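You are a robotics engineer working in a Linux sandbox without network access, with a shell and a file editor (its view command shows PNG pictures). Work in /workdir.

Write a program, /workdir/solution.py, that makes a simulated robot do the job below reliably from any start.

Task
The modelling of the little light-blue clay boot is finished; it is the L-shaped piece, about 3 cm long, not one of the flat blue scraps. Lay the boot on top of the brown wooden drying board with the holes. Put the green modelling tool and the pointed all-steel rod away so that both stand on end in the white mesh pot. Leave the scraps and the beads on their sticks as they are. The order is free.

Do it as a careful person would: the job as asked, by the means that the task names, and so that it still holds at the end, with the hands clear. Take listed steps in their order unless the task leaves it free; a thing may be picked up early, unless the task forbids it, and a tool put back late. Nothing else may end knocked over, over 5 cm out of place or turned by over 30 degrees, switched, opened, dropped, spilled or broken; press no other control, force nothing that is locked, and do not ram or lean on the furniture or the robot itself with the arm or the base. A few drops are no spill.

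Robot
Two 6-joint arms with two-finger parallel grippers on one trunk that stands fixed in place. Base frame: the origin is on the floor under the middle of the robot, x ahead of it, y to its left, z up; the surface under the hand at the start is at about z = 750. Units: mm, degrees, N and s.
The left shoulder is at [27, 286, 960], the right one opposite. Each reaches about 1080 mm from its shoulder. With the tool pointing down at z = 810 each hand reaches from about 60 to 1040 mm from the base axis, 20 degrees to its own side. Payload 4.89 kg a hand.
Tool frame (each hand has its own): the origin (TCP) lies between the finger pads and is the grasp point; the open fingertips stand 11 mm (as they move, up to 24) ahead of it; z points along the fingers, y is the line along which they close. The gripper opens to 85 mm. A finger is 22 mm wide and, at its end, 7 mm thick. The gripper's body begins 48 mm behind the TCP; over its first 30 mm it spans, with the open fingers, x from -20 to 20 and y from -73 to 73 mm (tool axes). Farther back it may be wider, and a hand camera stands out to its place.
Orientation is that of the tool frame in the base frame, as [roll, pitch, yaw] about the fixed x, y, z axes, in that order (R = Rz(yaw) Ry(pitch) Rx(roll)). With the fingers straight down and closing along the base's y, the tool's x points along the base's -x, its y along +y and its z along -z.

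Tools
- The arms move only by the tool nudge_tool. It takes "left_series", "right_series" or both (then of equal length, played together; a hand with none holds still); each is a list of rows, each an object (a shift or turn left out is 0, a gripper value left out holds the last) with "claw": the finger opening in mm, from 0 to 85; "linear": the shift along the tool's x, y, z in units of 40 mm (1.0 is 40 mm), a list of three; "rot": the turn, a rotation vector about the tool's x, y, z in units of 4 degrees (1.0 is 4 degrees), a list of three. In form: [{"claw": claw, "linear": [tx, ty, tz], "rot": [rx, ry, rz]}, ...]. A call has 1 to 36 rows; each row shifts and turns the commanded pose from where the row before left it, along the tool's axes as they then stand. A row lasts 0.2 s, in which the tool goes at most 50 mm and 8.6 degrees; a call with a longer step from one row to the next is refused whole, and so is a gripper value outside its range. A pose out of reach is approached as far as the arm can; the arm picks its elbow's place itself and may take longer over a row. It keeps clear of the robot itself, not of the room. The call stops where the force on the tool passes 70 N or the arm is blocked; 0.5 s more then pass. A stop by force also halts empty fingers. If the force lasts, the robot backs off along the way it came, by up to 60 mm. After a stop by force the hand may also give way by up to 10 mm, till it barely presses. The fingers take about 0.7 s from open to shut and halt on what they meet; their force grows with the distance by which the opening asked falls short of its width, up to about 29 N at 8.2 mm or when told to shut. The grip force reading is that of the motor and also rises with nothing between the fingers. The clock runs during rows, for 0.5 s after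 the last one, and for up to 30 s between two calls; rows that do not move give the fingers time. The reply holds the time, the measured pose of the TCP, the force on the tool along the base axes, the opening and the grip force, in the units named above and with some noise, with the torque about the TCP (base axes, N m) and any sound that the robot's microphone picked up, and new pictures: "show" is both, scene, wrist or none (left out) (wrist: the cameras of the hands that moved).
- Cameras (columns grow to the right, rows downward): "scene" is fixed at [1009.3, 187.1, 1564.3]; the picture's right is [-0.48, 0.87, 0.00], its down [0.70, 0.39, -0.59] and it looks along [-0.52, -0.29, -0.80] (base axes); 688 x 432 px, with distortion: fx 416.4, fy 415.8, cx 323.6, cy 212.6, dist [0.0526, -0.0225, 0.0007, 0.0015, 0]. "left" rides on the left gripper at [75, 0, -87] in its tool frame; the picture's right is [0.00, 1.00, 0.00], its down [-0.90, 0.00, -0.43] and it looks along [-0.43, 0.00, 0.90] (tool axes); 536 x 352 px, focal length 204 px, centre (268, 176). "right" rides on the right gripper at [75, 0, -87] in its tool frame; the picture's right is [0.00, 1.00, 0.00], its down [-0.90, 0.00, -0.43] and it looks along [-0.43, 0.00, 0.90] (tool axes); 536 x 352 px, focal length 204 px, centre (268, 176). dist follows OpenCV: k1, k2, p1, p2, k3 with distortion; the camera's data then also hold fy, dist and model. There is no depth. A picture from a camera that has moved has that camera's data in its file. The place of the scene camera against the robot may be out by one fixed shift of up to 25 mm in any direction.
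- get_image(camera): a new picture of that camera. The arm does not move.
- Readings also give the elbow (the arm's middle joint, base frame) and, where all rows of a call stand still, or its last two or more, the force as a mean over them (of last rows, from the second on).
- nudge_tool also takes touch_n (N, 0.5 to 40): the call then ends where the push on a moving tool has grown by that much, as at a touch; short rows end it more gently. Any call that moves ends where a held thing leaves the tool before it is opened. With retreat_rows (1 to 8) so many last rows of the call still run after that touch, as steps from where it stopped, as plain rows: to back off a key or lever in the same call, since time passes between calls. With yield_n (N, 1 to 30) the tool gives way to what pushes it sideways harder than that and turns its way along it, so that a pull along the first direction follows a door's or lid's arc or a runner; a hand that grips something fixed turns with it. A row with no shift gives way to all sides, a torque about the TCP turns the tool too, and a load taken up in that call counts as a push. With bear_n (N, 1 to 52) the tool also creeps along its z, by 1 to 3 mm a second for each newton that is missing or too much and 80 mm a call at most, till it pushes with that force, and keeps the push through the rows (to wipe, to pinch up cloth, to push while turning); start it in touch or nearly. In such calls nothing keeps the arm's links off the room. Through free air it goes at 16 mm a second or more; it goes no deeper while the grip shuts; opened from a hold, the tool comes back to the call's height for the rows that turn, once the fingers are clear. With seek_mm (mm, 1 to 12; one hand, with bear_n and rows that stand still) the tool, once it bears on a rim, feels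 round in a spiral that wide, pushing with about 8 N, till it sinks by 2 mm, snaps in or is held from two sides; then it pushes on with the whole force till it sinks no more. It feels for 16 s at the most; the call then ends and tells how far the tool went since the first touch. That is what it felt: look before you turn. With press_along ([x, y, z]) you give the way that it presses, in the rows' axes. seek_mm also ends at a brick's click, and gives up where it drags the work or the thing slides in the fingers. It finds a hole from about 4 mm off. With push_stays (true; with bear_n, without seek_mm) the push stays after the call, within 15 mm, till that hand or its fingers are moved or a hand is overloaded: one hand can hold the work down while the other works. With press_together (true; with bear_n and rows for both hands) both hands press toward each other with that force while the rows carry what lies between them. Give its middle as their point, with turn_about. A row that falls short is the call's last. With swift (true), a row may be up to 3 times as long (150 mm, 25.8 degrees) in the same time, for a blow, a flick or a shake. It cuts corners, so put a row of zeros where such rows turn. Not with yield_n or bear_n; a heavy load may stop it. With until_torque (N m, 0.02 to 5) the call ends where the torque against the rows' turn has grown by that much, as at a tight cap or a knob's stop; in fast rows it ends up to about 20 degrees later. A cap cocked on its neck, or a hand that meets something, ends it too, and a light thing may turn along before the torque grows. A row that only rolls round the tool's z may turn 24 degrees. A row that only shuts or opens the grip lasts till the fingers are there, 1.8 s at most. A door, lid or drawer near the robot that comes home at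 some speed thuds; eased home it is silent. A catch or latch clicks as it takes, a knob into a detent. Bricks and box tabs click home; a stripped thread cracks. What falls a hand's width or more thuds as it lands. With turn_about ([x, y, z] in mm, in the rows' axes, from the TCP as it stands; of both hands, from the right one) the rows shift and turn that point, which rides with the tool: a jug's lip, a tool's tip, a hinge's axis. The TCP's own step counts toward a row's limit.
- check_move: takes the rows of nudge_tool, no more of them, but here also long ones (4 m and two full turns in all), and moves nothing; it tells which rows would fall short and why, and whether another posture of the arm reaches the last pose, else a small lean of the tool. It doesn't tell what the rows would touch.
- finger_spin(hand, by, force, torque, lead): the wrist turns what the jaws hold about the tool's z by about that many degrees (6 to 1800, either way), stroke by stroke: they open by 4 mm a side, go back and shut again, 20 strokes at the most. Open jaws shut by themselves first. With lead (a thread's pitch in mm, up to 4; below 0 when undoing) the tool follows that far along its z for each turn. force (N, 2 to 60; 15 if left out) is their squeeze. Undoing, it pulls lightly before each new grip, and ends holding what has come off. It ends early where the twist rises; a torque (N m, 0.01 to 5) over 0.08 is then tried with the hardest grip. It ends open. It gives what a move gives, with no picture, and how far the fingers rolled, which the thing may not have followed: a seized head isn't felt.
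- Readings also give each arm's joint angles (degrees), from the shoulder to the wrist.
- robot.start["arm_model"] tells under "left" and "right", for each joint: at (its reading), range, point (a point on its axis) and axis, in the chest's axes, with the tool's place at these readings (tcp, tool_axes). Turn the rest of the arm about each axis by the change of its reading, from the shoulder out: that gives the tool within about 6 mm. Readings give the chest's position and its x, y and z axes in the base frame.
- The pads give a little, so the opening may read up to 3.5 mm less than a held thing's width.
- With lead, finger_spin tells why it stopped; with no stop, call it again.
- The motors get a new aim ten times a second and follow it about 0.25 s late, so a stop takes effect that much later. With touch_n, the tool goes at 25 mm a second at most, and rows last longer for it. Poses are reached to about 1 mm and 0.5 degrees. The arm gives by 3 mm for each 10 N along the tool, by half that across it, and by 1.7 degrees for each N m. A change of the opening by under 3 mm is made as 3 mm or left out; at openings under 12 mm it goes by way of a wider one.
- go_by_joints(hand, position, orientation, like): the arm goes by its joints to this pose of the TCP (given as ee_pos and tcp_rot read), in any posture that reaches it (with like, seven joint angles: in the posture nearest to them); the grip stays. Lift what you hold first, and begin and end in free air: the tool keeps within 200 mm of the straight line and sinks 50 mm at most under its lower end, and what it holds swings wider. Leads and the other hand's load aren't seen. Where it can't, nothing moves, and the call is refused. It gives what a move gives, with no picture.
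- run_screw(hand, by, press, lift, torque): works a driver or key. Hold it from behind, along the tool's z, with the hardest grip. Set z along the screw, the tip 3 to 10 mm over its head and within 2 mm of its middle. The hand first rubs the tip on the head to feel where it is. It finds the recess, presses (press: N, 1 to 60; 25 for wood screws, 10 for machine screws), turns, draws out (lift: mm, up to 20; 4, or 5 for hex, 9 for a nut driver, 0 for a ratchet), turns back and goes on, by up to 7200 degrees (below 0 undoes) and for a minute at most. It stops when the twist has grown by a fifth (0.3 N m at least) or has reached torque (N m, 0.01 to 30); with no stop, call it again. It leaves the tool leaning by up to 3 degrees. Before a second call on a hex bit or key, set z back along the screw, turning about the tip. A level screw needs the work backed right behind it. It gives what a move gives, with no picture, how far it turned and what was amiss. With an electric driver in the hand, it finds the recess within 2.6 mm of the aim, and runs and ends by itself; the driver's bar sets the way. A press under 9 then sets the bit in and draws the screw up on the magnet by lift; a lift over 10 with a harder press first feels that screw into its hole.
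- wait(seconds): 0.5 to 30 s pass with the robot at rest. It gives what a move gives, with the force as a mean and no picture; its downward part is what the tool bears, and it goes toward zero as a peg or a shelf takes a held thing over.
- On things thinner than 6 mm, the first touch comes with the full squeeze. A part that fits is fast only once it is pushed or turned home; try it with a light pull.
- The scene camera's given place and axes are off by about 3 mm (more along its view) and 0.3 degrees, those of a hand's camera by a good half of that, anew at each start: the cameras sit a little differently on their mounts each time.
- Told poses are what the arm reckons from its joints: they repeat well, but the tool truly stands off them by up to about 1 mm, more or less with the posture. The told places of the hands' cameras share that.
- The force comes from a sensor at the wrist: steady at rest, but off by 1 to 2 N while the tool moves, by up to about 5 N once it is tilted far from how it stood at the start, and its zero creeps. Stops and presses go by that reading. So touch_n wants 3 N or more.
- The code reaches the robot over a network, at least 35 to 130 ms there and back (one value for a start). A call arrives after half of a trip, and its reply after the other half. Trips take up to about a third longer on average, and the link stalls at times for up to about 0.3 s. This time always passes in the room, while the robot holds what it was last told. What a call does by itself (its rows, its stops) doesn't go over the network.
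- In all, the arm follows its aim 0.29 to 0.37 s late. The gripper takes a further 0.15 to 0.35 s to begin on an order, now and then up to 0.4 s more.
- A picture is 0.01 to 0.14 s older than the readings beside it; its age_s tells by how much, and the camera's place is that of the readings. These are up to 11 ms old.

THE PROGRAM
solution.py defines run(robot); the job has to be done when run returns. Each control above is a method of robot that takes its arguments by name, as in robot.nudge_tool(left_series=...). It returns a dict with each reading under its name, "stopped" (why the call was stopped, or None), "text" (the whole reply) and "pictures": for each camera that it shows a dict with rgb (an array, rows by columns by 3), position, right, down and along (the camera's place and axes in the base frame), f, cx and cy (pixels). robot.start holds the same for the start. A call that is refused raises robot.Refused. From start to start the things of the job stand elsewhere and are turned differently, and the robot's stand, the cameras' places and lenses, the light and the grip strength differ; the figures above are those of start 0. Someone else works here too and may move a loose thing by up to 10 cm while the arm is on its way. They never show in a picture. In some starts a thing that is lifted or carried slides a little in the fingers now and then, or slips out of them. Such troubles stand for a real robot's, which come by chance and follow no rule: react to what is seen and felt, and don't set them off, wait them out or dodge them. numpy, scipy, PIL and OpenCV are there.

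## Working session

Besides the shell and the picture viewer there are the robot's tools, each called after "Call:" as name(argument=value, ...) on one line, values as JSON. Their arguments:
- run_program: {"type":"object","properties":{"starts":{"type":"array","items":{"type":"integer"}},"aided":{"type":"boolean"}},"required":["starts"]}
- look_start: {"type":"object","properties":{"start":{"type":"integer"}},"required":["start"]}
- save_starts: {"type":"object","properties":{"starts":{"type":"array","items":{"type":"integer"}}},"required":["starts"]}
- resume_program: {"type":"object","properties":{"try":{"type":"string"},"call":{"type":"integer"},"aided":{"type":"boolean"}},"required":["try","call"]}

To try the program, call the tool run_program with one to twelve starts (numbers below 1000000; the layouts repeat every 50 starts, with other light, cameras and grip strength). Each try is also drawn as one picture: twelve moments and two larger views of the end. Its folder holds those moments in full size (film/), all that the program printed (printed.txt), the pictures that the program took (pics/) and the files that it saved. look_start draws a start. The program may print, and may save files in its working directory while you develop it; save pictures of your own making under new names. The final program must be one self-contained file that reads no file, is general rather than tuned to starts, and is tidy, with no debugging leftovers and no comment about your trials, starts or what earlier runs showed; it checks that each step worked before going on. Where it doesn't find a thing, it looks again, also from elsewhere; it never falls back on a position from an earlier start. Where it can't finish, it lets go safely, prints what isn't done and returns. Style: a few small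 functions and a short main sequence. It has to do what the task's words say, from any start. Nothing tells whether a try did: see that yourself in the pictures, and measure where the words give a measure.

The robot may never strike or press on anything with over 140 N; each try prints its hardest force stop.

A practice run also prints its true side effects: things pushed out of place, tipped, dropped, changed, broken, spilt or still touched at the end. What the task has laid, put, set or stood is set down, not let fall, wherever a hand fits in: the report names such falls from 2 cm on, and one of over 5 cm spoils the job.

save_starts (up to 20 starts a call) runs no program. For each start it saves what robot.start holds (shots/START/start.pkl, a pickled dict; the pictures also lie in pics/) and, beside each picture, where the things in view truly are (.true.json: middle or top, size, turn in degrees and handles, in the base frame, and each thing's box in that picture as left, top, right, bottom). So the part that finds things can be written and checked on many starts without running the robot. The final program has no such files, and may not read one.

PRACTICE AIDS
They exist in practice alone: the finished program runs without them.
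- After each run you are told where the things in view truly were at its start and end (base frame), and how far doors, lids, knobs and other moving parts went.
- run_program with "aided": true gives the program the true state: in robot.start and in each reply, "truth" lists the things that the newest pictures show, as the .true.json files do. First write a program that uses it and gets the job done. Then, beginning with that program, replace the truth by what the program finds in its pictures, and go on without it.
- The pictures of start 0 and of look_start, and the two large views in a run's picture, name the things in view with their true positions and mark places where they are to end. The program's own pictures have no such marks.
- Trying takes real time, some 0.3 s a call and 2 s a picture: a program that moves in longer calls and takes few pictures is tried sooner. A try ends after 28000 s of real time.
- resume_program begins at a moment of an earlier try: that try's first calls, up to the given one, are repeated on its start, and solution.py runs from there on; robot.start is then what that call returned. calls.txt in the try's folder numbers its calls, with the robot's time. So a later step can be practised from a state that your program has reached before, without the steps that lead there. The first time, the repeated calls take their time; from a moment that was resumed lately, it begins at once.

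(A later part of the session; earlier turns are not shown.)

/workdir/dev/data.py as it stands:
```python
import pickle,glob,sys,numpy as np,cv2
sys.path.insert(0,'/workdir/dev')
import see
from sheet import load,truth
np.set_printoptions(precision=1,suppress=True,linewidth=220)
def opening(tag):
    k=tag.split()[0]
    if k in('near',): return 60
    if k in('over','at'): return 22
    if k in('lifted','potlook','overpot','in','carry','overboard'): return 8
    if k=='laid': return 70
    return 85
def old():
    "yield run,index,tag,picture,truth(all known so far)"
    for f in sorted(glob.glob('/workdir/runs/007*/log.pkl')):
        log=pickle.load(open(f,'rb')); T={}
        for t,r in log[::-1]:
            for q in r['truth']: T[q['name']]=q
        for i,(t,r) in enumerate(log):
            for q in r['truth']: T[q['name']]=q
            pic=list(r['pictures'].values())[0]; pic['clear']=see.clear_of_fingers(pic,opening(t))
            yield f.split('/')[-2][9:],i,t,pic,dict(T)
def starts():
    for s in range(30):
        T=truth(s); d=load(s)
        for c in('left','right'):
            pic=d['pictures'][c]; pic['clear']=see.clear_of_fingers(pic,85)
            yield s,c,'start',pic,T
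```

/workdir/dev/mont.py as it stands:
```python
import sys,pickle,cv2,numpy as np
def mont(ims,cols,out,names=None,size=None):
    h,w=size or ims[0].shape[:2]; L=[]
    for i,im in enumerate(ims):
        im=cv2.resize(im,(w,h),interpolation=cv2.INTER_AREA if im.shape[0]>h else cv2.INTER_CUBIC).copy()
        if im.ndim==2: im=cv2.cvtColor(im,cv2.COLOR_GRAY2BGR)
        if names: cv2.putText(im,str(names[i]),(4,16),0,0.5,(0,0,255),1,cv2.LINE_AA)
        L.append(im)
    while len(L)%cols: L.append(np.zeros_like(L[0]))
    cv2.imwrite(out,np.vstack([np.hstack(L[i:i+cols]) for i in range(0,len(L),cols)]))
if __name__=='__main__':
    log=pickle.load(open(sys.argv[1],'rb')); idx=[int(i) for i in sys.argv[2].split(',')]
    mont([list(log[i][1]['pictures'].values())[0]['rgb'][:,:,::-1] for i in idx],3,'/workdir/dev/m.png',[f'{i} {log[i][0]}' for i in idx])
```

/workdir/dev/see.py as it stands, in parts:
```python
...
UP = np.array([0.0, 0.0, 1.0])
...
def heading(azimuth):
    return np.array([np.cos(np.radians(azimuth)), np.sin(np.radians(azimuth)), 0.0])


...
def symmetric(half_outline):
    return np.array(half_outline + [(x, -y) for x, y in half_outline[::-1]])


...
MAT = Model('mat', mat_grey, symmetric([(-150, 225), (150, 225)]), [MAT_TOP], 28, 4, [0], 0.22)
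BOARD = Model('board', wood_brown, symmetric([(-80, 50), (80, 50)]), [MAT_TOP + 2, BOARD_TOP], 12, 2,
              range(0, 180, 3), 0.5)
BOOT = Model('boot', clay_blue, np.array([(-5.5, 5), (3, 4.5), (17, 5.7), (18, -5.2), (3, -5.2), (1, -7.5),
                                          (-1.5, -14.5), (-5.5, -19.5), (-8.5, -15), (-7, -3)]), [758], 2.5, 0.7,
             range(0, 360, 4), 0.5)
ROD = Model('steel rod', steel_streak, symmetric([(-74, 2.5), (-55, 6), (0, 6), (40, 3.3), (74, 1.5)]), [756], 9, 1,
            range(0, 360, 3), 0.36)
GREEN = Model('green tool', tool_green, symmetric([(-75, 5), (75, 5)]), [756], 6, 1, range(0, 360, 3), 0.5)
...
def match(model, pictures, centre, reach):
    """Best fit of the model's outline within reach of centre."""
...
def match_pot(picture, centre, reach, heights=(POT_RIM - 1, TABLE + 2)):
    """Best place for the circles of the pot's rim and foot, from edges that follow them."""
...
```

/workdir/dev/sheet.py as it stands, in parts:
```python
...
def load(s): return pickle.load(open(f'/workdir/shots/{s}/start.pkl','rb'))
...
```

```bash
cd /workdir
python3 - <<'E'
import sys; sys.path.insert(0,'/workdir/dev')
from data import *
from mont import mont
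ims=[];names=[]
for run,i,t,pic,T in old():
    if (run,i) in(('1',25),('1',26),('8',26),('8',32),('2',28),('2',29),('2',30),('2',31),('2',32)):
        im=pic['rgb'][:,:,::-1]
        if i in(25,26): im=im[130:240,184:352]
        ims.append(im); names.append(f'{run} {i} {t}')
        if i==25: print(T['creased clay boot'])
mont(ims,3,'/workdir/dev/m.png',names,size=(352,536))
E
```

```text
{'name': 'creased clay boot', 'centre': [650.0, -77.0, 758.0], 'corners': [[655.0, -68.0, 765.0], [650.0, -67.0, 766.0], [643.0, -88.0, 757.0], [650.0, -90.0, 757.0]], 'top_z': 769.0}
```

View /workdir/dev/m.png

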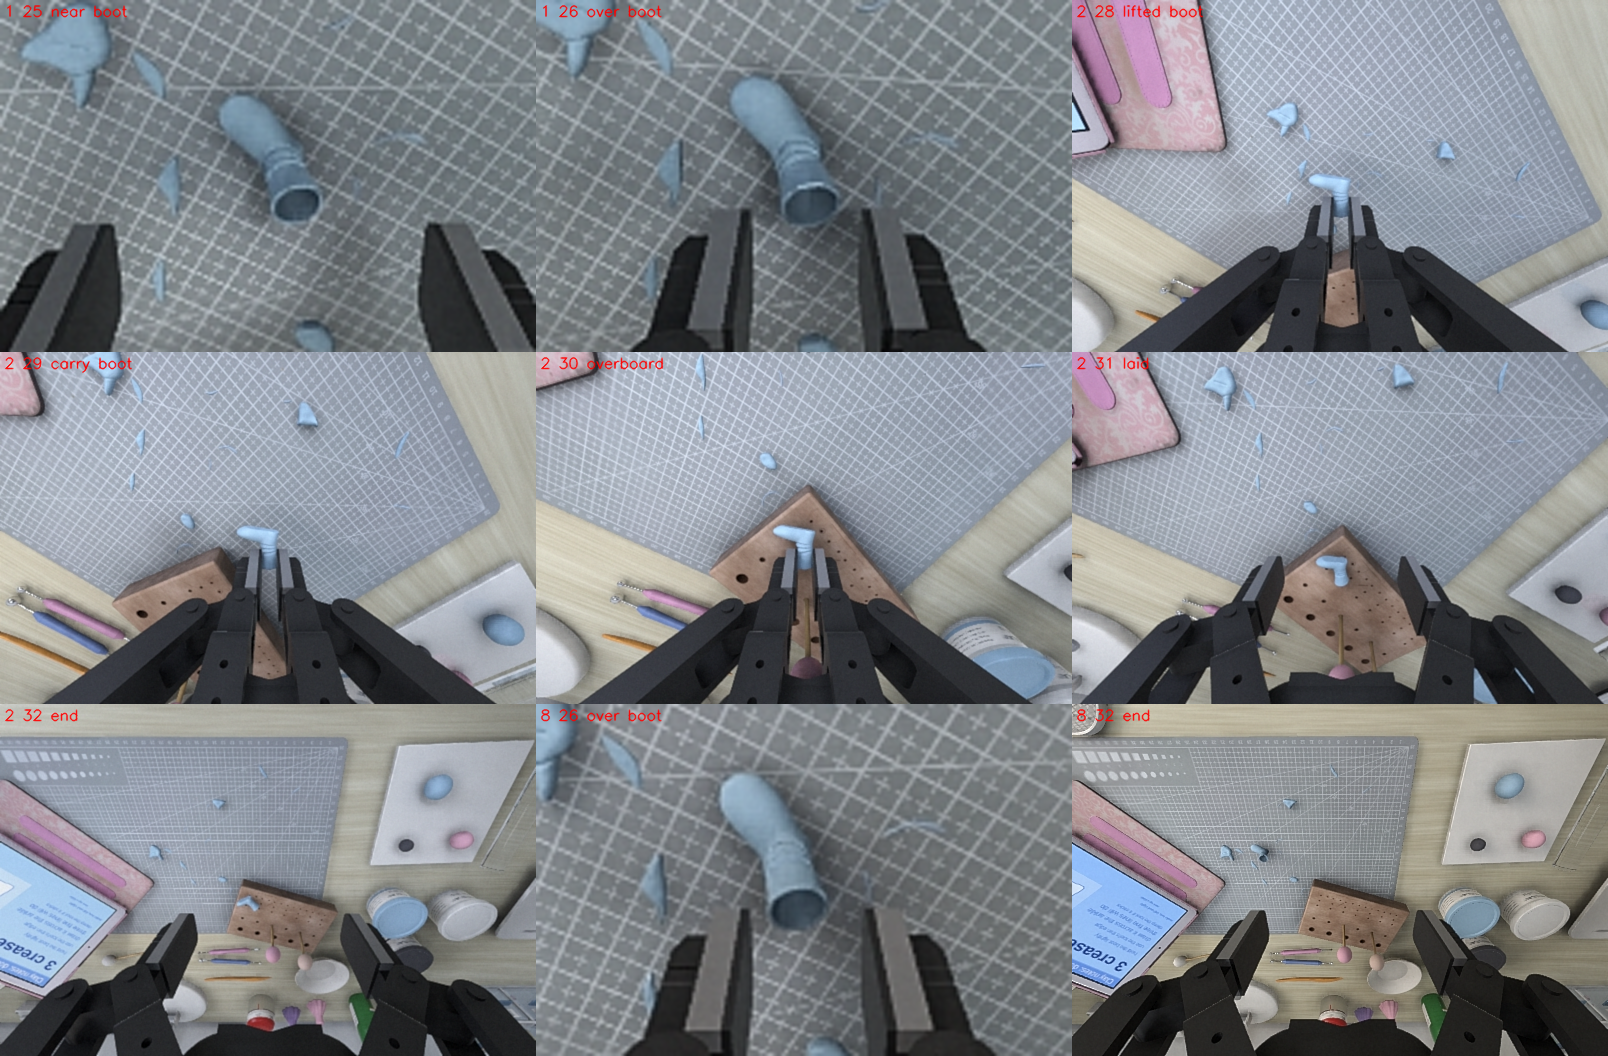

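```bash
cd /workdir; cat > dev/ev5.py <<'E'
import sys,time; sys.path.insert(0,'/workdir/dev')
from data import *
from see import *
print(load(0)['arm_model']['left']['range'])
for run,i,t,pic,T in old():
    k=t.split()[0]; c=np.array(T['pot']['top'])
    if k in('potlook','after'):
        c=match_pot(pic,c,20).place; out=[]
        for m in (ROD,GREEN):
            for z in (760,790):
                p=m._replace(outline=symmetric([(-22,5),(22,5)]),heights=[z],yaws=range(0,180,6))
                out.append(match(p,[pic],c,18).score)
        print(run,t[:16].ljust(17),np.round(out,2).tolist())
for run,i,t,pic,T in old():
    k=t.split()[0]; b=T['creased clay boot']; B=T['wooden drying board']
    if t in('lifted boot','carry boot','overboard'):
        y=np.array(pic['right']); az=np.degrees(np.arctan2(y[1],y[0]))+90; p=np.array(pic['position'])-75*heading(az)-87*UP
        f=match(BOOT._replace(heights=[p[2]-20],yaws=np.arange(-16,17,4)+az-180),[pic],p+16*heading(az),5)
        s=f'{run} {t} held={b["centre"][2]>780} {f.score:.2f}'
        if t!='lifted boot':
            f=match(BOARD._replace(yaws=range(57,88,3)),[pic],np.array(B['centre']),110); s+=f'  board {f.score:.2f} {f.place[:2]-B["centre"][:2]} {f.yaw}'
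        print(s)
    if t in('end','overview boot'):
        f=match(BOOT._replace(heights=[783]),[pic],np.array(B['centre']),85); print(run,t,'on board',b['centre'][2]>780,f'{f.score:.2f}',f.place[:2]-B['centre'][:2])
        f=match(BOOT,[pic],np.array(B['centre'])-[120,155,0],200); print('        on mat',f'{f.score:.2f}',f.place[:2]-b['centre'][:2])
E
python3 dev/ev5.py
```

```text
[[-170.0, 170.0], [-95.0, 112.0], [0.0, 0.0], [2.0, 164.0], [-66.0, 273.0], [-170.0, 170.0], [-175.0, 175.0]]
1 potlook steel de  [0.03, 0.07, 0.0, 0.0]
1 after steel deta  [0.37, 0.41, 0.0, 0.0]
1 potlook green mo  [0.17, 0.25, 0.0, 0.0]
1 after green mode  [0.32, 0.31, 0.62, 0.58]
12 potlook steel de  [0.05, 0.11, 0.0, 0.0]
15 potlook steel de  [0.04, 0.07, 0.0, 0.0]
2 potlook steel de  [0.03, 0.04, 0.0, 0.0]
2 after steel deta  [0.56, 0.56, 0.0, 0.0]
2 potlook green mo  [0.51, 0.57, 0.0, 0.0]
2 after green mode  [0.49, 0.44, 0.64, 0.6]
24 potlook steel de  [0.03, 0.24, 0.0, 0.0]
24 after steel deta  [0.58, 0.59, 0.0, 0.0]
24 potlook green mo  [0.57, 0.57, 0.0, 0.0]
24 after green mode  [0.43, 0.35, 0.48, 0.46]
8 potlook steel de  [0.06, 0.13, 0.0, 0.0]
8 after steel deta  [0.64, 0.65, 0.0, 0.0]
8 potlook green mo  [0.62, 0.64, 0.0, 0.0]
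8 after green mode  [0.37, 0.32, 0.66, 0.71]
1 overview boot on board False 0.53 [-59.5  52.5]
        on mat 0.63 [-0.8  4.9]
1 lifted boot held=False 0.19
1 lifted boot held=False 0.15
1 lifted boot held=False 0.14
1 carry boot held=False 0.13  board 0.23 [-44.  20.] 84
1 overboard held=False 0.14  board 0.32 [2. 0.] 69
1 end on board False 0.53 [-58.1  53.2]
        on mat 0.60 [ 106.5 -148.7]
2 overview boot on board False 0.53 [-58.8  53.9]
        on mat 0.62 [-2.9  6.3]
2 lifted boot held=False 0.18
2 lifted boot held=False 0.20
2 lifted boot held=True 0.46
2 carry boot held=True 0.47  board 0.22 [0. 2.] 72
2 overboard held=True 0.45  board 0.35 [0. 2.] 72
2 end on board True 0.52 [-58.1  54.6]
        on mat 0.57 [  34.7 -226.6]
24 overview boot on board False 0.53 [-62.3  53.2]
        on mat 0.70 [-2.2  6.3]
24 lifted boot held=False 0.17
24 lifted boot held=True 0.45
24 carry boot held=True 0.45  board 0.21 [-56.   6.] 87
24 overboard held=True 0.46  board 0.34 [0. 2.] 72
24 end on board True 0.52 [-59.5  53.2]
        on mat 0.61 [  34.7 -226.9]
8 overview boot on board False 0.53 [-60.2  53.2]
        on mat 0.65 [-2.9  5.6]
8 lifted boot held=False 0.20
8 lifted boot held=False 0.13
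8 lifted boot held=False 0.16
8 carry boot held=False 0.14  board 0.22 [-34.   8.] 69
8 overboard held=False 0.14  board 0.33 [ 2. -2.] 69
8 end on board False 0.54 [-59.5  54.6]
        on mat 0.62 [ 106.1 -151.1]
```

```bash
cd /workdir && ls -la . dev runs | head -100 && cat dev/see.py
```

```text
.:
total 40
drwxr-xr-x  7 agent agent 4096 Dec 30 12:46 .
drwxr-xr-x 22 root  root  4096 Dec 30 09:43 ..
drwxr-xr-x  2 agent agent 4096 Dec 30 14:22 dev
drwxr-xr-x  2 agent agent 4096 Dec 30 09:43 pics
drwxr-xr-x 20 agent agent 4096 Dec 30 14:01 runs
drwxr-xr-x 32 agent agent 4096 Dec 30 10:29 shots
-rw-r--r--  1 agent agent 5041 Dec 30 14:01 solution.py
drwxr-xr-x  3 agent agent 4096 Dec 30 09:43 start0

dev:
total 22476
drwxr-xr-x 2 agent agent    4096 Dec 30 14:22 .
drwxr-xr-x 7 agent agent    4096 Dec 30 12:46 ..
-rw-r--r-- 1 agent agent    1108 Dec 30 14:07 data.py
-rw-r--r-- 1 agent agent    1040 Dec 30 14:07 ev1.py
-rw-r--r-- 1 agent agent     667 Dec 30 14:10 ev2.py
-rw-r--r-- 1 agent agent    1288 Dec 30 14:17 ev3.py
-rw-r--r-- 1 agent agent    2695 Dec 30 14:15 ev4.py
-rw-r--r-- 1 agent agent    1548 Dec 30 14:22 ev5.py
-rw-r--r-- 1 agent agent     641 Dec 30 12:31 geo.py
-rw-r--r-- 1 agent agent    2598 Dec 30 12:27 kin.py
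-rw-r--r-- 1 agent agent    1695 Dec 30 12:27 lib0.py
-rw-r--r-- 1 agent agent 2902055 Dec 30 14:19 m.png
-rw-r--r-- 1 agent agent     818 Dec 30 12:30 mont.py
-rw-r--r-- 1 agent agent 2958534 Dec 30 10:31 scene0.png
-rw-r--r-- 1 agent agent 3022066 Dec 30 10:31 scene1.png
-rw-r--r-- 1 agent agent 2880163 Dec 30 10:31 scene2.png
-rw-r--r-- 1 agent agent 2913602 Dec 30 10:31 scene3.png
-rw-r--r-- 1 agent agent 2866269 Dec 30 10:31 scene4.png
-rw-r--r-- 1 agent agent    9111 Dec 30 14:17 see.py
-rw-r--r-- 1 agent agent    1295 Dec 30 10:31 sheet.py
-rw-r--r-- 1 agent agent    1566 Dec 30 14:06 stats.py
-rw-r--r-- 1 agent agent    7451 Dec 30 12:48 v1.py
-rw-r--r-- 1 agent agent 3603321 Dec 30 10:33 w.png
-rw-r--r-- 1 agent agent 1774805 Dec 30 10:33 z.png

runs:
total 80
drwxr-xr-x 20 agent agent 4096 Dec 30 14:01 .
drwxr-xr-x  7 agent agent 4096 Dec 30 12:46 ..
drwxr-xr-x  4 agent agent 4096 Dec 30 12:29 003_start0
drwxr-xr-x  4 agent agent 4096 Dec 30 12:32 004_start0
drwxr-xr-x  4 agent agent 4096 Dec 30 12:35 005_start0
drwxr-xr-x  4 agent agent 4096 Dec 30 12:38 006_start0
drwxr-xr-x  4 agent agent 4096 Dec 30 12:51 007_start1
drwxr-xr-x  4 agent agent 4096 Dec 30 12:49 007_start12
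drwxr-xr-x  4 agent agent 4096 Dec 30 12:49 007_start15
drwxr-xr-x  4 agent agent 4096 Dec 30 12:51 007_start2
drwxr-xr-x  4 agent agent 4096 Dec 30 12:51 007_start24
drwxr-xr-x  4 agent agent 4096 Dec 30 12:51 007_start8
drwxr-xr-x  4 agent agent 4096 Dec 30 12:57 008_start1
drwxr-xr-x  4 agent agent 4096 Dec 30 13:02 009_start8
drwxr-xr-x  4 agent agent 4096 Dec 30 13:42 010_start2
drwxr-xr-x  4 agent agent 4096 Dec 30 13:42 010_start8
drwxr-xr-x  4 agent agent 4096 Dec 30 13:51 011_start2
drwxr-xr-x  4 agent agent 4096 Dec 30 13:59 012_start2
drwxr-xr-x  4 agent agent 4096 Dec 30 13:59 012_start8
drwxr-xr-x  4 agent agent 4096 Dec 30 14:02 013_start8
"""Lay the clay boot on the drying board and stand the two modelling tools in the mesh pot."""
from collections import namedtuple

import cv2
import numpy as np
from scipy.spatial.transform import Rotation

UP = np.array([0.0, 0.0, 1.0])
TABLE, MAT_TOP, BOARD_TOP, POT_RIM = 750, 753, 778, 848
POT_RADIUS = 40


# ---------------------------------------------------------------- geometry

def heading(azimuth):
    return np.array([np.cos(np.radians(azimuth)), np.sin(np.radians(azimuth)), 0.0])


def at(point, z):
    return np.array([point[0], point[1], z], float)


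def apart(a, b):
    return np.hypot(a[0] - b[0], a[1] - b[1])


def facing(yaw):
    """Of the two directions along a line, the one that points back toward the robot."""
    return 90 + (yaw - 90) % 180


def attitude(azimuth, tilt=0):
    """Tool axes with the camera toward azimuth and the fingers leaning that way by tilt."""
    side, lean = heading(azimuth), np.radians(tilt)
    x = np.cos(lean) * side + np.sin(lean) * UP
    z = np.sin(lean) * side - np.cos(lean) * UP
    return np.c_[x, np.cross(z, x), z]


def project(picture, points):
    rays = points - np.asarray(picture['position'])
    depth = np.maximum(rays @ picture['along'], 1e-3)
    return np.stack([picture['cx'] + picture['f'] * (rays @ picture['right']) / depth,
                     picture['cy'] + picture['f'] * (rays @ picture['down']) / depth], -1) - 0.5


# ---------------------------------------------------------------- seeing

def clear_of_fingers(picture, opening):
    """Mask of the pixels of a hand camera that its own gripper does not cover."""
    camera = dict(picture, position=(75, 0, -87), right=(0, 1, 0), down=(-0.904, 0, -0.427), along=(-0.427, 0, 0.904))
    half, tip = opening / 2, 25 - 13 * (opening / 85) ** 2.5
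    finger = [(12, half - 1, tip), (12, half + 9, tip), (-12, half - 1, tip), (12, half - 1, tip - 40),
              (15, half + 15, tip - 30), (-20, half - 1, tip - 60)]
    knuckle = [(15, half + 16, tip - 34), (15, half - 1, tip - 34), (21, half / 2 + 48, -60), (21, 62, -85),
               (-20, half * 0.8, -55), (21, half / 2, -85)]
    palm = [(18, 40, -56), (18, 0, -56), (18, 0, -85), (18, 45, -85)]
    mask = np.ones(picture['rgb'].shape[:2], np.uint8)
    for part in (finger, knuckle, palm):
        for side in (1, -1):
            outline = project(camera, np.array(part) * (1, side, 1))
            cv2.fillConvexPoly(mask, cv2.convexHull(np.int32(np.round(outline))), 0)
    return cv2.erode(mask, np.ones((3, 3)))


View = namedtuple('View', 'blue green light seen')


def ground_grid(centre, half, cell):
    steps = cell * np.arange(-np.ceil(half / cell), np.ceil(half / cell) + 1)
    return np.dstack(np.meshgrid(centre[0] + steps, centre[1] + steps))


def top_view(picture, grid, z):
    """The picture laid flat on the plane at height z, as log colours against the plain ground."""
    pixels = project(picture, np.dstack([grid, np.full(grid.shape[:2], z)])).astype(np.float32)
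    seen = cv2.remap(picture['clear'], pixels, None, cv2.INTER_NEAREST) > 0
    r, g, b = cv2.split(np.log(cv2.remap(picture['rgb'], pixels, None, cv2.INTER_LINEAR).astype(np.float32) + 8))
    blue, green, light = b - r, g - (r + b) / 2, (r + g + b) / 3
    plain = seen & (np.abs(green) < 0.08) & (np.abs(blue) < 0.3)
    usual_blue, usual_light = (np.median(plane[plain]) if plain.any() else 0 for plane in (blue, light))
    return View((blue - usual_blue) * seen, green * seen, (light - usual_light) * seen, seen)


def above(values, level, width):
    return np.clip((values - level) / width, -1, 1)


def blur(values, sigma):
    return cv2.GaussianBlur(np.float32(values), (0, 0), sigma)


def grown(mask, size):
    return cv2.dilate(np.uint8(mask), np.ones((size, size))) > 0


def ground(values, size):
    """The values with everything much smaller than size pixels taken out."""
    return (cv2.medianBlur(np.uint8(np.clip(128 + 100 * values, 0, 255)), size) - np.float32(127.5)) / 100


def edges(values, faint):
    """Edges as complex numbers: strength up to 1, at twice the angle of the gradient."""
    dy, dx = np.gradient(blur(values, 1))
    return (dx + 1j * dy) ** 2 / (dx ** 2 + dy ** 2 + faint ** 2)


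def mat_grey(view):
    return [np.minimum(above(view.blue, 0.11, 0.05), -above(np.abs(view.green), 0.08, 0.03))]


def clay_blue(view):
    return [np.minimum(above(view.blue - ground(view.blue, 71), 0.1, 0.06), -above(np.abs(view.green), 0.15, 0.05))]


def tool_green(view):
    return [np.minimum(above(view.green, 0.2, 0.1), above(view.blue, 0.15, 0.1))]


def wood_brown(view):
    return [np.minimum(above(-view.blue / 2 - view.green, 0.1, 0.04), above(view.green, -0.12, 0.04))]


def steel_streak(view):
    """Thin streaks on plain ground that is alike on both sides, and the direction of their edges."""
    light, green, blue = blur(view.light, 1), blur(view.green, 1.5), blur(view.blue, 1.5)
    coloured = (green < -0.065) | (green > 0.13) | (np.abs(blue) > 0.3) | (blue / 2 + green < -0.11)
    step = cv2.morphologyEx(ground(blue, 21), cv2.MORPH_GRADIENT, np.ones((11, 11)))
    plain = ~grown(~grown(~coloured, 4), 15) * ~grown(~view.seen, 11) * (1 - above(step, 0.1, 0.04)) / 2
    streak = (1 + above(blur(np.abs(light - ground(light, 21)), 1.5), 0.06, 0.04)) / 2
    sides = -edges(view.light, 0.025)
    return [streak * plain, sides.real * plain, sides.imag * plain]


def symmetric(half_outline):
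    return np.array(half_outline + [(x, -y) for x, y in half_outline[::-1]])


# outline: mm, x along the thing's yaw; heights: planes on which it has to show; margin: width of the
# border that has to look different; cell: mm a pixel; sure: least score that counts as found.
Model = namedtuple('Model', 'name evidence outline heights margin cell yaws sure')
Found = namedtuple('Found', 'score place yaw')

MAT = Model('mat', mat_grey, symmetric([(-150, 225), (150, 225)]), [MAT_TOP], 28, 4, [0], 0.22)
BOARD = Model('board', wood_brown, symmetric([(-80, 50), (80, 50)]), [MAT_TOP + 2, BOARD_TOP], 12, 2,
              range(0, 180, 3), 0.5)
BOOT = Model('boot', clay_blue, np.array([(-5.5, 5), (3, 4.5), (17, 5.7), (18, -5.2), (3, -5.2), (1, -7.5),
                                          (-1.5, -14.5), (-5.5, -19.5), (-8.5, -15), (-7, -3)]), [758], 2.5, 0.7,
             range(0, 360, 4), 0.5)
ROD = Model('steel rod', steel_streak, symmetric([(-74, 2.5), (-55, 6), (0, 6), (40, 3.3), (74, 1.5)]), [756], 9, 1,
            range(0, 360, 3), 0.36)
GREEN = Model('green tool', tool_green, symmetric([(-75, 5), (75, 5)]), [756], 6, 1, range(0, 360, 3), 0.5)


def stencil(model, yaw):
    """Filter that weighs the inside of the turned outline against its border."""
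    radius = int((np.hypot(*model.outline.T).max() + model.margin) / model.cell) + 1
    corners = model.outline @ np.array([heading(yaw)[:2], heading(yaw + 90)[:2]]) / model.cell + radius
    inside = cv2.fillPoly(np.zeros((2 * radius + 1,) * 2, np.uint8), [np.int32(np.round(corners * 16))], 1, shift=4)
    border = (cv2.distanceTransform(1 - inside, cv2.DIST_L2, 3) * model.cell <= model.margin) & (inside == 0)
    return np.float32(inside / inside.sum() - border / border.sum()) / 2


def peak(scores, grid, centre, reach, yaw=0):
    scores = np.where(np.abs(grid - centre[:2]).max(2) <= reach, scores, -1)
    best = np.unravel_index(scores.argmax(), scores.shape)
    return Found(float(scores[best]), at(grid[best], 0), yaw)


def match(model, pictures, centre, reach):
    """Best fit of the model's outline within reach of centre."""
    grid = ground_grid(centre, reach + np.hypot(*model.outline.T).max() + model.margin, model.cell)
    evidence, looks = 0, 0
    for picture in pictures:
        views = [top_view(picture, grid, z) for z in model.heights]
        evidence += np.min([np.array(model.evidence(view)) * view.seen for view in views], 0)
        looks += np.any([view.seen for view in views], 0)
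    evidence = evidence / np.maximum(looks, 1)
    fits = []
    for yaw in model.yaws:
        turned = np.tensordot([1, *heading(2 * yaw)[:2]][:len(evidence)], evidence, 1)
        scores = cv2.filter2D(np.float32(turned), -1, stencil(model, yaw), borderType=cv2.BORDER_CONSTANT)
        fits.append(peak(scores, grid, centre, reach, yaw))
    return max(fits, key=lambda fit: fit.score)


def match_pot(picture, centre, reach, heights=(POT_RIM - 1, TABLE + 2)):
    """Best place for the circles of the pot's rim and foot, from edges that follow them."""
    grid = ground_grid(centre, reach + 50, 1.5)
    offsets = ground_grid((0, 0), 46, 1.5) @ (1, 1j)
    band = np.exp(-((np.abs(offsets) - POT_RADIUS) / 2.5) ** 2)
    ring = band / band.sum() * np.exp(2j * np.angle(offsets))
    scores = []
    for z in heights:
        view = top_view(picture, grid, z)
        lines = (0.6 * edges(view.light, 0.018) + 0.4 * edges(view.blue, 0.012)) * ~grown(~view.seen, 7)
        scores.append(sum(cv2.filter2D(np.float32(part(lines)), -1, np.float32(part(ring))) for part in (np.real, np.imag)))
    return peak((np.mean(scores, 0) + np.min(scores, 0)) / 2, grid, centre, reach)
```

```bash
cd /workdir && cat dev/v1.py && cat dev/data.py dev/mont.py
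```

```text
import numpy as np, pickle, cv2
from scipy.spatial.transform import Rotation as Rot
UP=np.array([0,0,1.])
def heading(az): return np.array([np.cos(np.radians(az)),np.sin(np.radians(az)),0])
def pose(az,tilt=0):
    t=np.radians(tilt); c=heading(az)
    z=np.sin(t)*c-np.cos(t)*UP; x=np.cos(t)*c+np.sin(t)*UP
    return np.c_[x,np.cross(z,x),z]
def at(p,z): return np.array([p[0],p[1],z],float)
LOG=[]; T={}; F=open('trace.txt','w')
KEY=('creased clay boot','wooden drying board','green modelling tool','steel detail rod','pot')
def note(rep):
    for t in rep.get('truth',[]):
        if t['name'] in KEY:
            o=T.get(t['name']); c=lambda t:np.array(t.get('centre',t.get('top')))
            if o is None or np.abs(c(o)-c(t)).max()>2: print('     truth',t['name'],c(t),t.get('yaw'),t.get('tilt'),file=F)
        T[t['name']]=t
class Hand:
    def __init__(s,robot,side):
        s.r=robot; s.side=side; s.sign=1 if side=='left' else -1; s.take(robot.start)
    def take(s,rep):
        s.rep=rep; s.p=np.array(rep[s.side+'_ee_pos']); s.R=Rot.from_euler('xyz',rep[s.side+'_tcp_rot'],degrees=True).as_matrix()
        s.w=rep[s.side+'_grip_width']; note(rep)
    def go(s,p,R=None,claw=None,step=35,turn=6,tag='',**kw):
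        p=np.array(p,float); R=s.R if R is None else R
        rv=Rot.from_matrix(s.R.T@R).as_rotvec()
        n=int(np.ceil(max(np.linalg.norm(p-s.p)/step,np.degrees(np.linalg.norm(rv))/turn,1)))
        rows=[]
        for i in range(n):
            Ri=s.R@Rot.from_rotvec(rv*i/n).as_matrix()
            rows.append(dict(linear=(Ri.T@(p-s.p)/n/40).tolist(),rot=(np.degrees(rv)/n/4).tolist()))
        if claw is not None: rows[0]['claw']=claw
        rep=s.r.nudge_tool(**{s.side+'_series':rows},**kw); s.take(rep); s.say(tag,p)
        return rep
    def say(s,tag,p=None):
        r=s.rep;h=s.side
        extra=[l for l in r['text'].split('\n') if not l.startswith(('left','right','chest','t:','stopped'))]
        print(tag,h,'t',r['t'],'p',s.p,'err',None if p is None else (s.p-p).round(1),'F',r[h+'_ft_force'],'w',s.w,'g',r[h+'_gripper_force'],(r['stopped'] or '')[:110],extra or '',file=F,flush=True)
    def grip(s,w,tag='grip',n=1):
        s.take(s.r.nudge_tool(**{s.side+'_series':[dict(claw=w)]*n})); s.say(tag)
    def look(s,tag,cam=None):
        rep=s.r.get_image(camera=cam or s.side); note(rep)
        LOG.append((tag,rep))
        return rep['pictures'][cam or s.side]
def project(pic,P):
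    d=np.asarray(P,float)-pic['position']; z=d@pic['along']
    return np.stack([pic['cx']+pic['f']*(d@pic['right'])/z,pic['cy']+pic['f']*(d@pic['down'])/z],-1)
BOOT=np.array([(-5.5,-5),(3,-4.5),(17,-5.7),(18,5.2),(3,5.2),(1,7.5),(-1.5,14.5),(-5.5,19.5),(-8.5,15),(-7,3)])*[1,-1]
def boot_pose(pic,c,res=0.4):
    a=np.arange(-50,50,res); X,Y=np.meshgrid(c[0]+a,c[1]+a)
    uv=(project(pic,np.dstack([X,Y,np.full_like(X,758)]))-0.5).astype(np.float32)
    im=cv2.remap(pic['rgb'],uv[...,0],uv[...,1],cv2.INTER_LINEAR).astype(np.float32)+8
    b=np.log(im[...,2]/im[...,0]); m=np.clip((b-np.median(b)-0.13)/0.06,-1,1)
    best=(-9,)
    for yaw in range(0,360,2):
        h=heading(yaw)[:2]; P=BOOT@np.array([h,[-h[1],h[0]]])/res+65
        k=np.zeros((131,131),np.uint8); cv2.fillPoly(k,[np.round(P*16).astype(np.int32)],1,shift=4)
        ring=cv2.dilate(k,np.ones((13,13)))-k
        sc=cv2.filter2D(m,-1,(k/k.sum()-ring/ring.sum()).astype(np.float32)/2)
        i,j=np.unravel_index(sc.argmax(),sc.shape)
        if sc[i,j]>best[0]: best=(sc[i,j],np.array([X[i,j],Y[i,j],758]),yaw)
    print('   boot fit',best,T['creased clay boot'],file=F)
    return best[1:]
def work(robot):
    L,R=Hand(robot,'left'),Hand(robot,'right')
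    b0=np.array(T['creased clay boot']['centre']); mat=b0+[12,-21,0]; line=mat[0]-25
    def home(h,**k): h.go([400,-330 if h is R else 200,1050],pose(180,12),tag='home',claw=85,**k)
    for h in (R,L): h.go([400,h.p[1],h.p[2]],tag='back')
    for h in (R,L): home(h); h.look('survey')
    pot=lambda:np.array(T['pot']['top'])
    H=L if pot()[1]>-30 else R; O=R if H is L else L
    O.go([400,O.sign*480,1050],tag='park')
    for name,off,lat in (('steel detail rod',42,13),('green modelling tool',38,-10)):
      for attempt in range(3):
        H.go([mat[0]-70,mat[1]-30,950],pose(180,-5),claw=85,tag='overview'); H.look('overview '+name)
        for _ in range(3):
            t=T[name]; az=180+(t['yaw']+90)%180-90; c=heading(az); g=np.array(t['centre'])+off*c
            H.go(at(g+15*c,835),pose(az),claw=60,tag='near'); H.look('near '+name)
            if np.abs(np.array(T[name]['centre'])-t['centre']).max()<3: break
        H.go(at(g,800),claw=26,tag='low')
        H.go(at(g,783),step=10,tag='lower')
        H.go(at(g,770),touch_n=3,step=2,tag='touch')
        H.go(H.p+[0,0,1.0],step=2,tag='back'); H.grip(0)
        H.go(at(g,805),step=10,tag='lift'); H.look('lifted '+name)
        if H.w<2: H.go(at(g,900)); continue
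        H.go(at(g,950),tag='lift')
        for _ in range(2):
            p=pot(); az=180+H.sign*max(20,np.degrees(np.arccos(min(1,(line-p[0]-20)/235)))); c=heading(az)
            H.go(at(p-95*c,960),pose(az),tag='potlook'); H.look('potlook '+name)
            if np.abs(pot()-p).max()<3: break
        if H.w<2: continue
        M=pose(az,74); tip=np.array([-(74+off),0,21.]); goal=p-14*c+lat*M[:,1]
        H.go(at(goal,895)-M@tip,M,tag='overpot'); H.look('overpot '+name)
        if H.w<2: H.go(at(p-95*c,960),pose(az)); continue
        H.go(at(goal,780)-M@tip,M,step=15,tag='in',touch_n=5)
        H.go(at(goal,735)-M@tip,M,step=3,tag='down',touch_n=3); H.look('in '+name)
        H.grip(45)
        H.go(H.p-40*M[:,2]+[0,0,70],tag='away')
        H.go(at(p-95*c,970),pose(az),claw=85,tag='up'); H.look('after '+name)
        if T[name]['centre'][2]>790: break
    if H is R: R.go([400,-480,1050],pose(180),tag='park')
    L.go([mat[0]-50,mat[1]+130,950],pose(180,-5),claw=85,tag='overview'); L.look('overview boot')
    for attempt,w in enumerate((10.2,9.6,9.0)):
        for _ in range(3):
            b=np.array(T['creased clay boot']['centre'])
            if L.p[2]>900: L.go([min(b[0],line),b[1],815],pose(210),claw=60,tag='near')
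            L.go(at(b-10*heading(210),810),pose(210),claw=60,tag='near'); pic=L.look('near boot')
            if np.abs(np.array(T['creased clay boot']['centre'])-b).max()<3: break
        o,yaw=boot_pose(pic,b); g=o+16*heading(yaw)
        L.go(at(g,795),pose(yaw+180),claw=22,tag='over'); pic=L.look('over boot')
        o,yaw=boot_pose(pic,b); g=o+16*heading(yaw)
        L.go(at(g,779),pose(yaw+180),step=6,tag='down'); L.look('at boot')
        L.grip(w); L.go(at(g,815),step=8,tag='up'); L.look('lifted boot')
        if T['creased clay boot']['centre'][2]>780: break
        L.grip(60)
    t=T['wooden drying board']; u=heading(t['yaw']); v=heading(t['yaw']+90); g=np.array(t['centre'])+49*u-23*v
    L.go(at([L.p[0],g[1]],815),step=20,tag='carry'); L.look('carry boot')
    t=T['wooden drying board']; u=heading(t['yaw']); v=heading(t['yaw']+90); g=np.array(t['centre'])+49*u-23*v
    L.go(at(g,815),pose(t['yaw']-40),step=20,tag='carry'); L.look('overboard')
    L.go(at(g,804.3),step=3,tag='down',touch_n=3)
    L.grip(24); L.go(at(g,835),step=10); L.go(at(g+40*L.R[:,0],835),claw=70); L.look('laid')
    L.go([line-20,g[1]+20,835]); L.go([line-20,g[1]+20,950],pose(180,-5),claw=85); L.look('end')
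def run(robot):
    try: work(robot)
    finally: pickle.dump(LOG,open('log.pkl','wb')); F.close()
import pickle,glob,sys,numpy as np,cv2
sys.path.insert(0,'/workdir/dev')
import see
from sheet import load,truth
np.set_printoptions(precision=1,suppress=True,linewidth=220)
def opening(tag):
    k=tag.split()[0]
    if k in('near',): return 60
    if k in('over','at'): return 22
    if k in('lifted','potlook','overpot','in','carry','overboard'): return 8
    if k=='laid': return 70
    return 85
def old():
    "yield run,index,tag,picture,truth(all known so far)"
    for f in sorted(glob.glob('/workdir/runs/007*/log.pkl')):
        log=pickle.load(open(f,'rb')); T={}
        for t,r in log[::-1]:
            for q in r['truth']: T[q['name']]=q
        for i,(t,r) in enumerate(log):
            for q in r['truth']: T[q['name']]=q
            pic=list(r['pictures'].values())[0]; pic['clear']=see.clear_of_fingers(pic,opening(t))
            yield f.split('/')[-2][9:],i,t,pic,dict(T)
def starts():
    for s in range(30):
        T=truth(s); d=load(s)
        for c in('left','right'):
            pic=d['pictures'][c]; pic['clear']=see.clear_of_fingers(pic,85)
            yield s,c,'start',pic,T
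import sys,pickle,cv2,numpy as np
def mont(ims,cols,out,names=None,size=None):
    h,w=size or ims[0].shape[:2]; L=[]
    for i,im in enumerate(ims):
        im=cv2.resize(im,(w,h),interpolation=cv2.INTER_AREA if im.shape[0]>h else cv2.INTER_CUBIC).copy()
        if im.ndim==2: im=cv2.cvtColor(im,cv2.COLOR_GRAY2BGR)
        if names: cv2.putText(im,str(names[i]),(4,16),0,0.5,(0,0,255),1,cv2.LINE_AA)
        L.append(im)
    while len(L)%cols: L.append(np.zeros_like(L[0]))
    cv2.imwrite(out,np.vstack([np.hstack(L[i:i+cols]) for i in range(0,len(L),cols)]))
if __name__=='__main__':
    log=pickle.load(open(sys.argv[1],'rb')); idx=[int(i) for i in sys.argv[2].split(',')]
    mont([list(log[i][1]['pictures'].values())[0]['rgb'][:,:,::-1] for i in idx],3,'/workdir/dev/m.png',[f'{i} {log[i][0]}' for i in idx])
```

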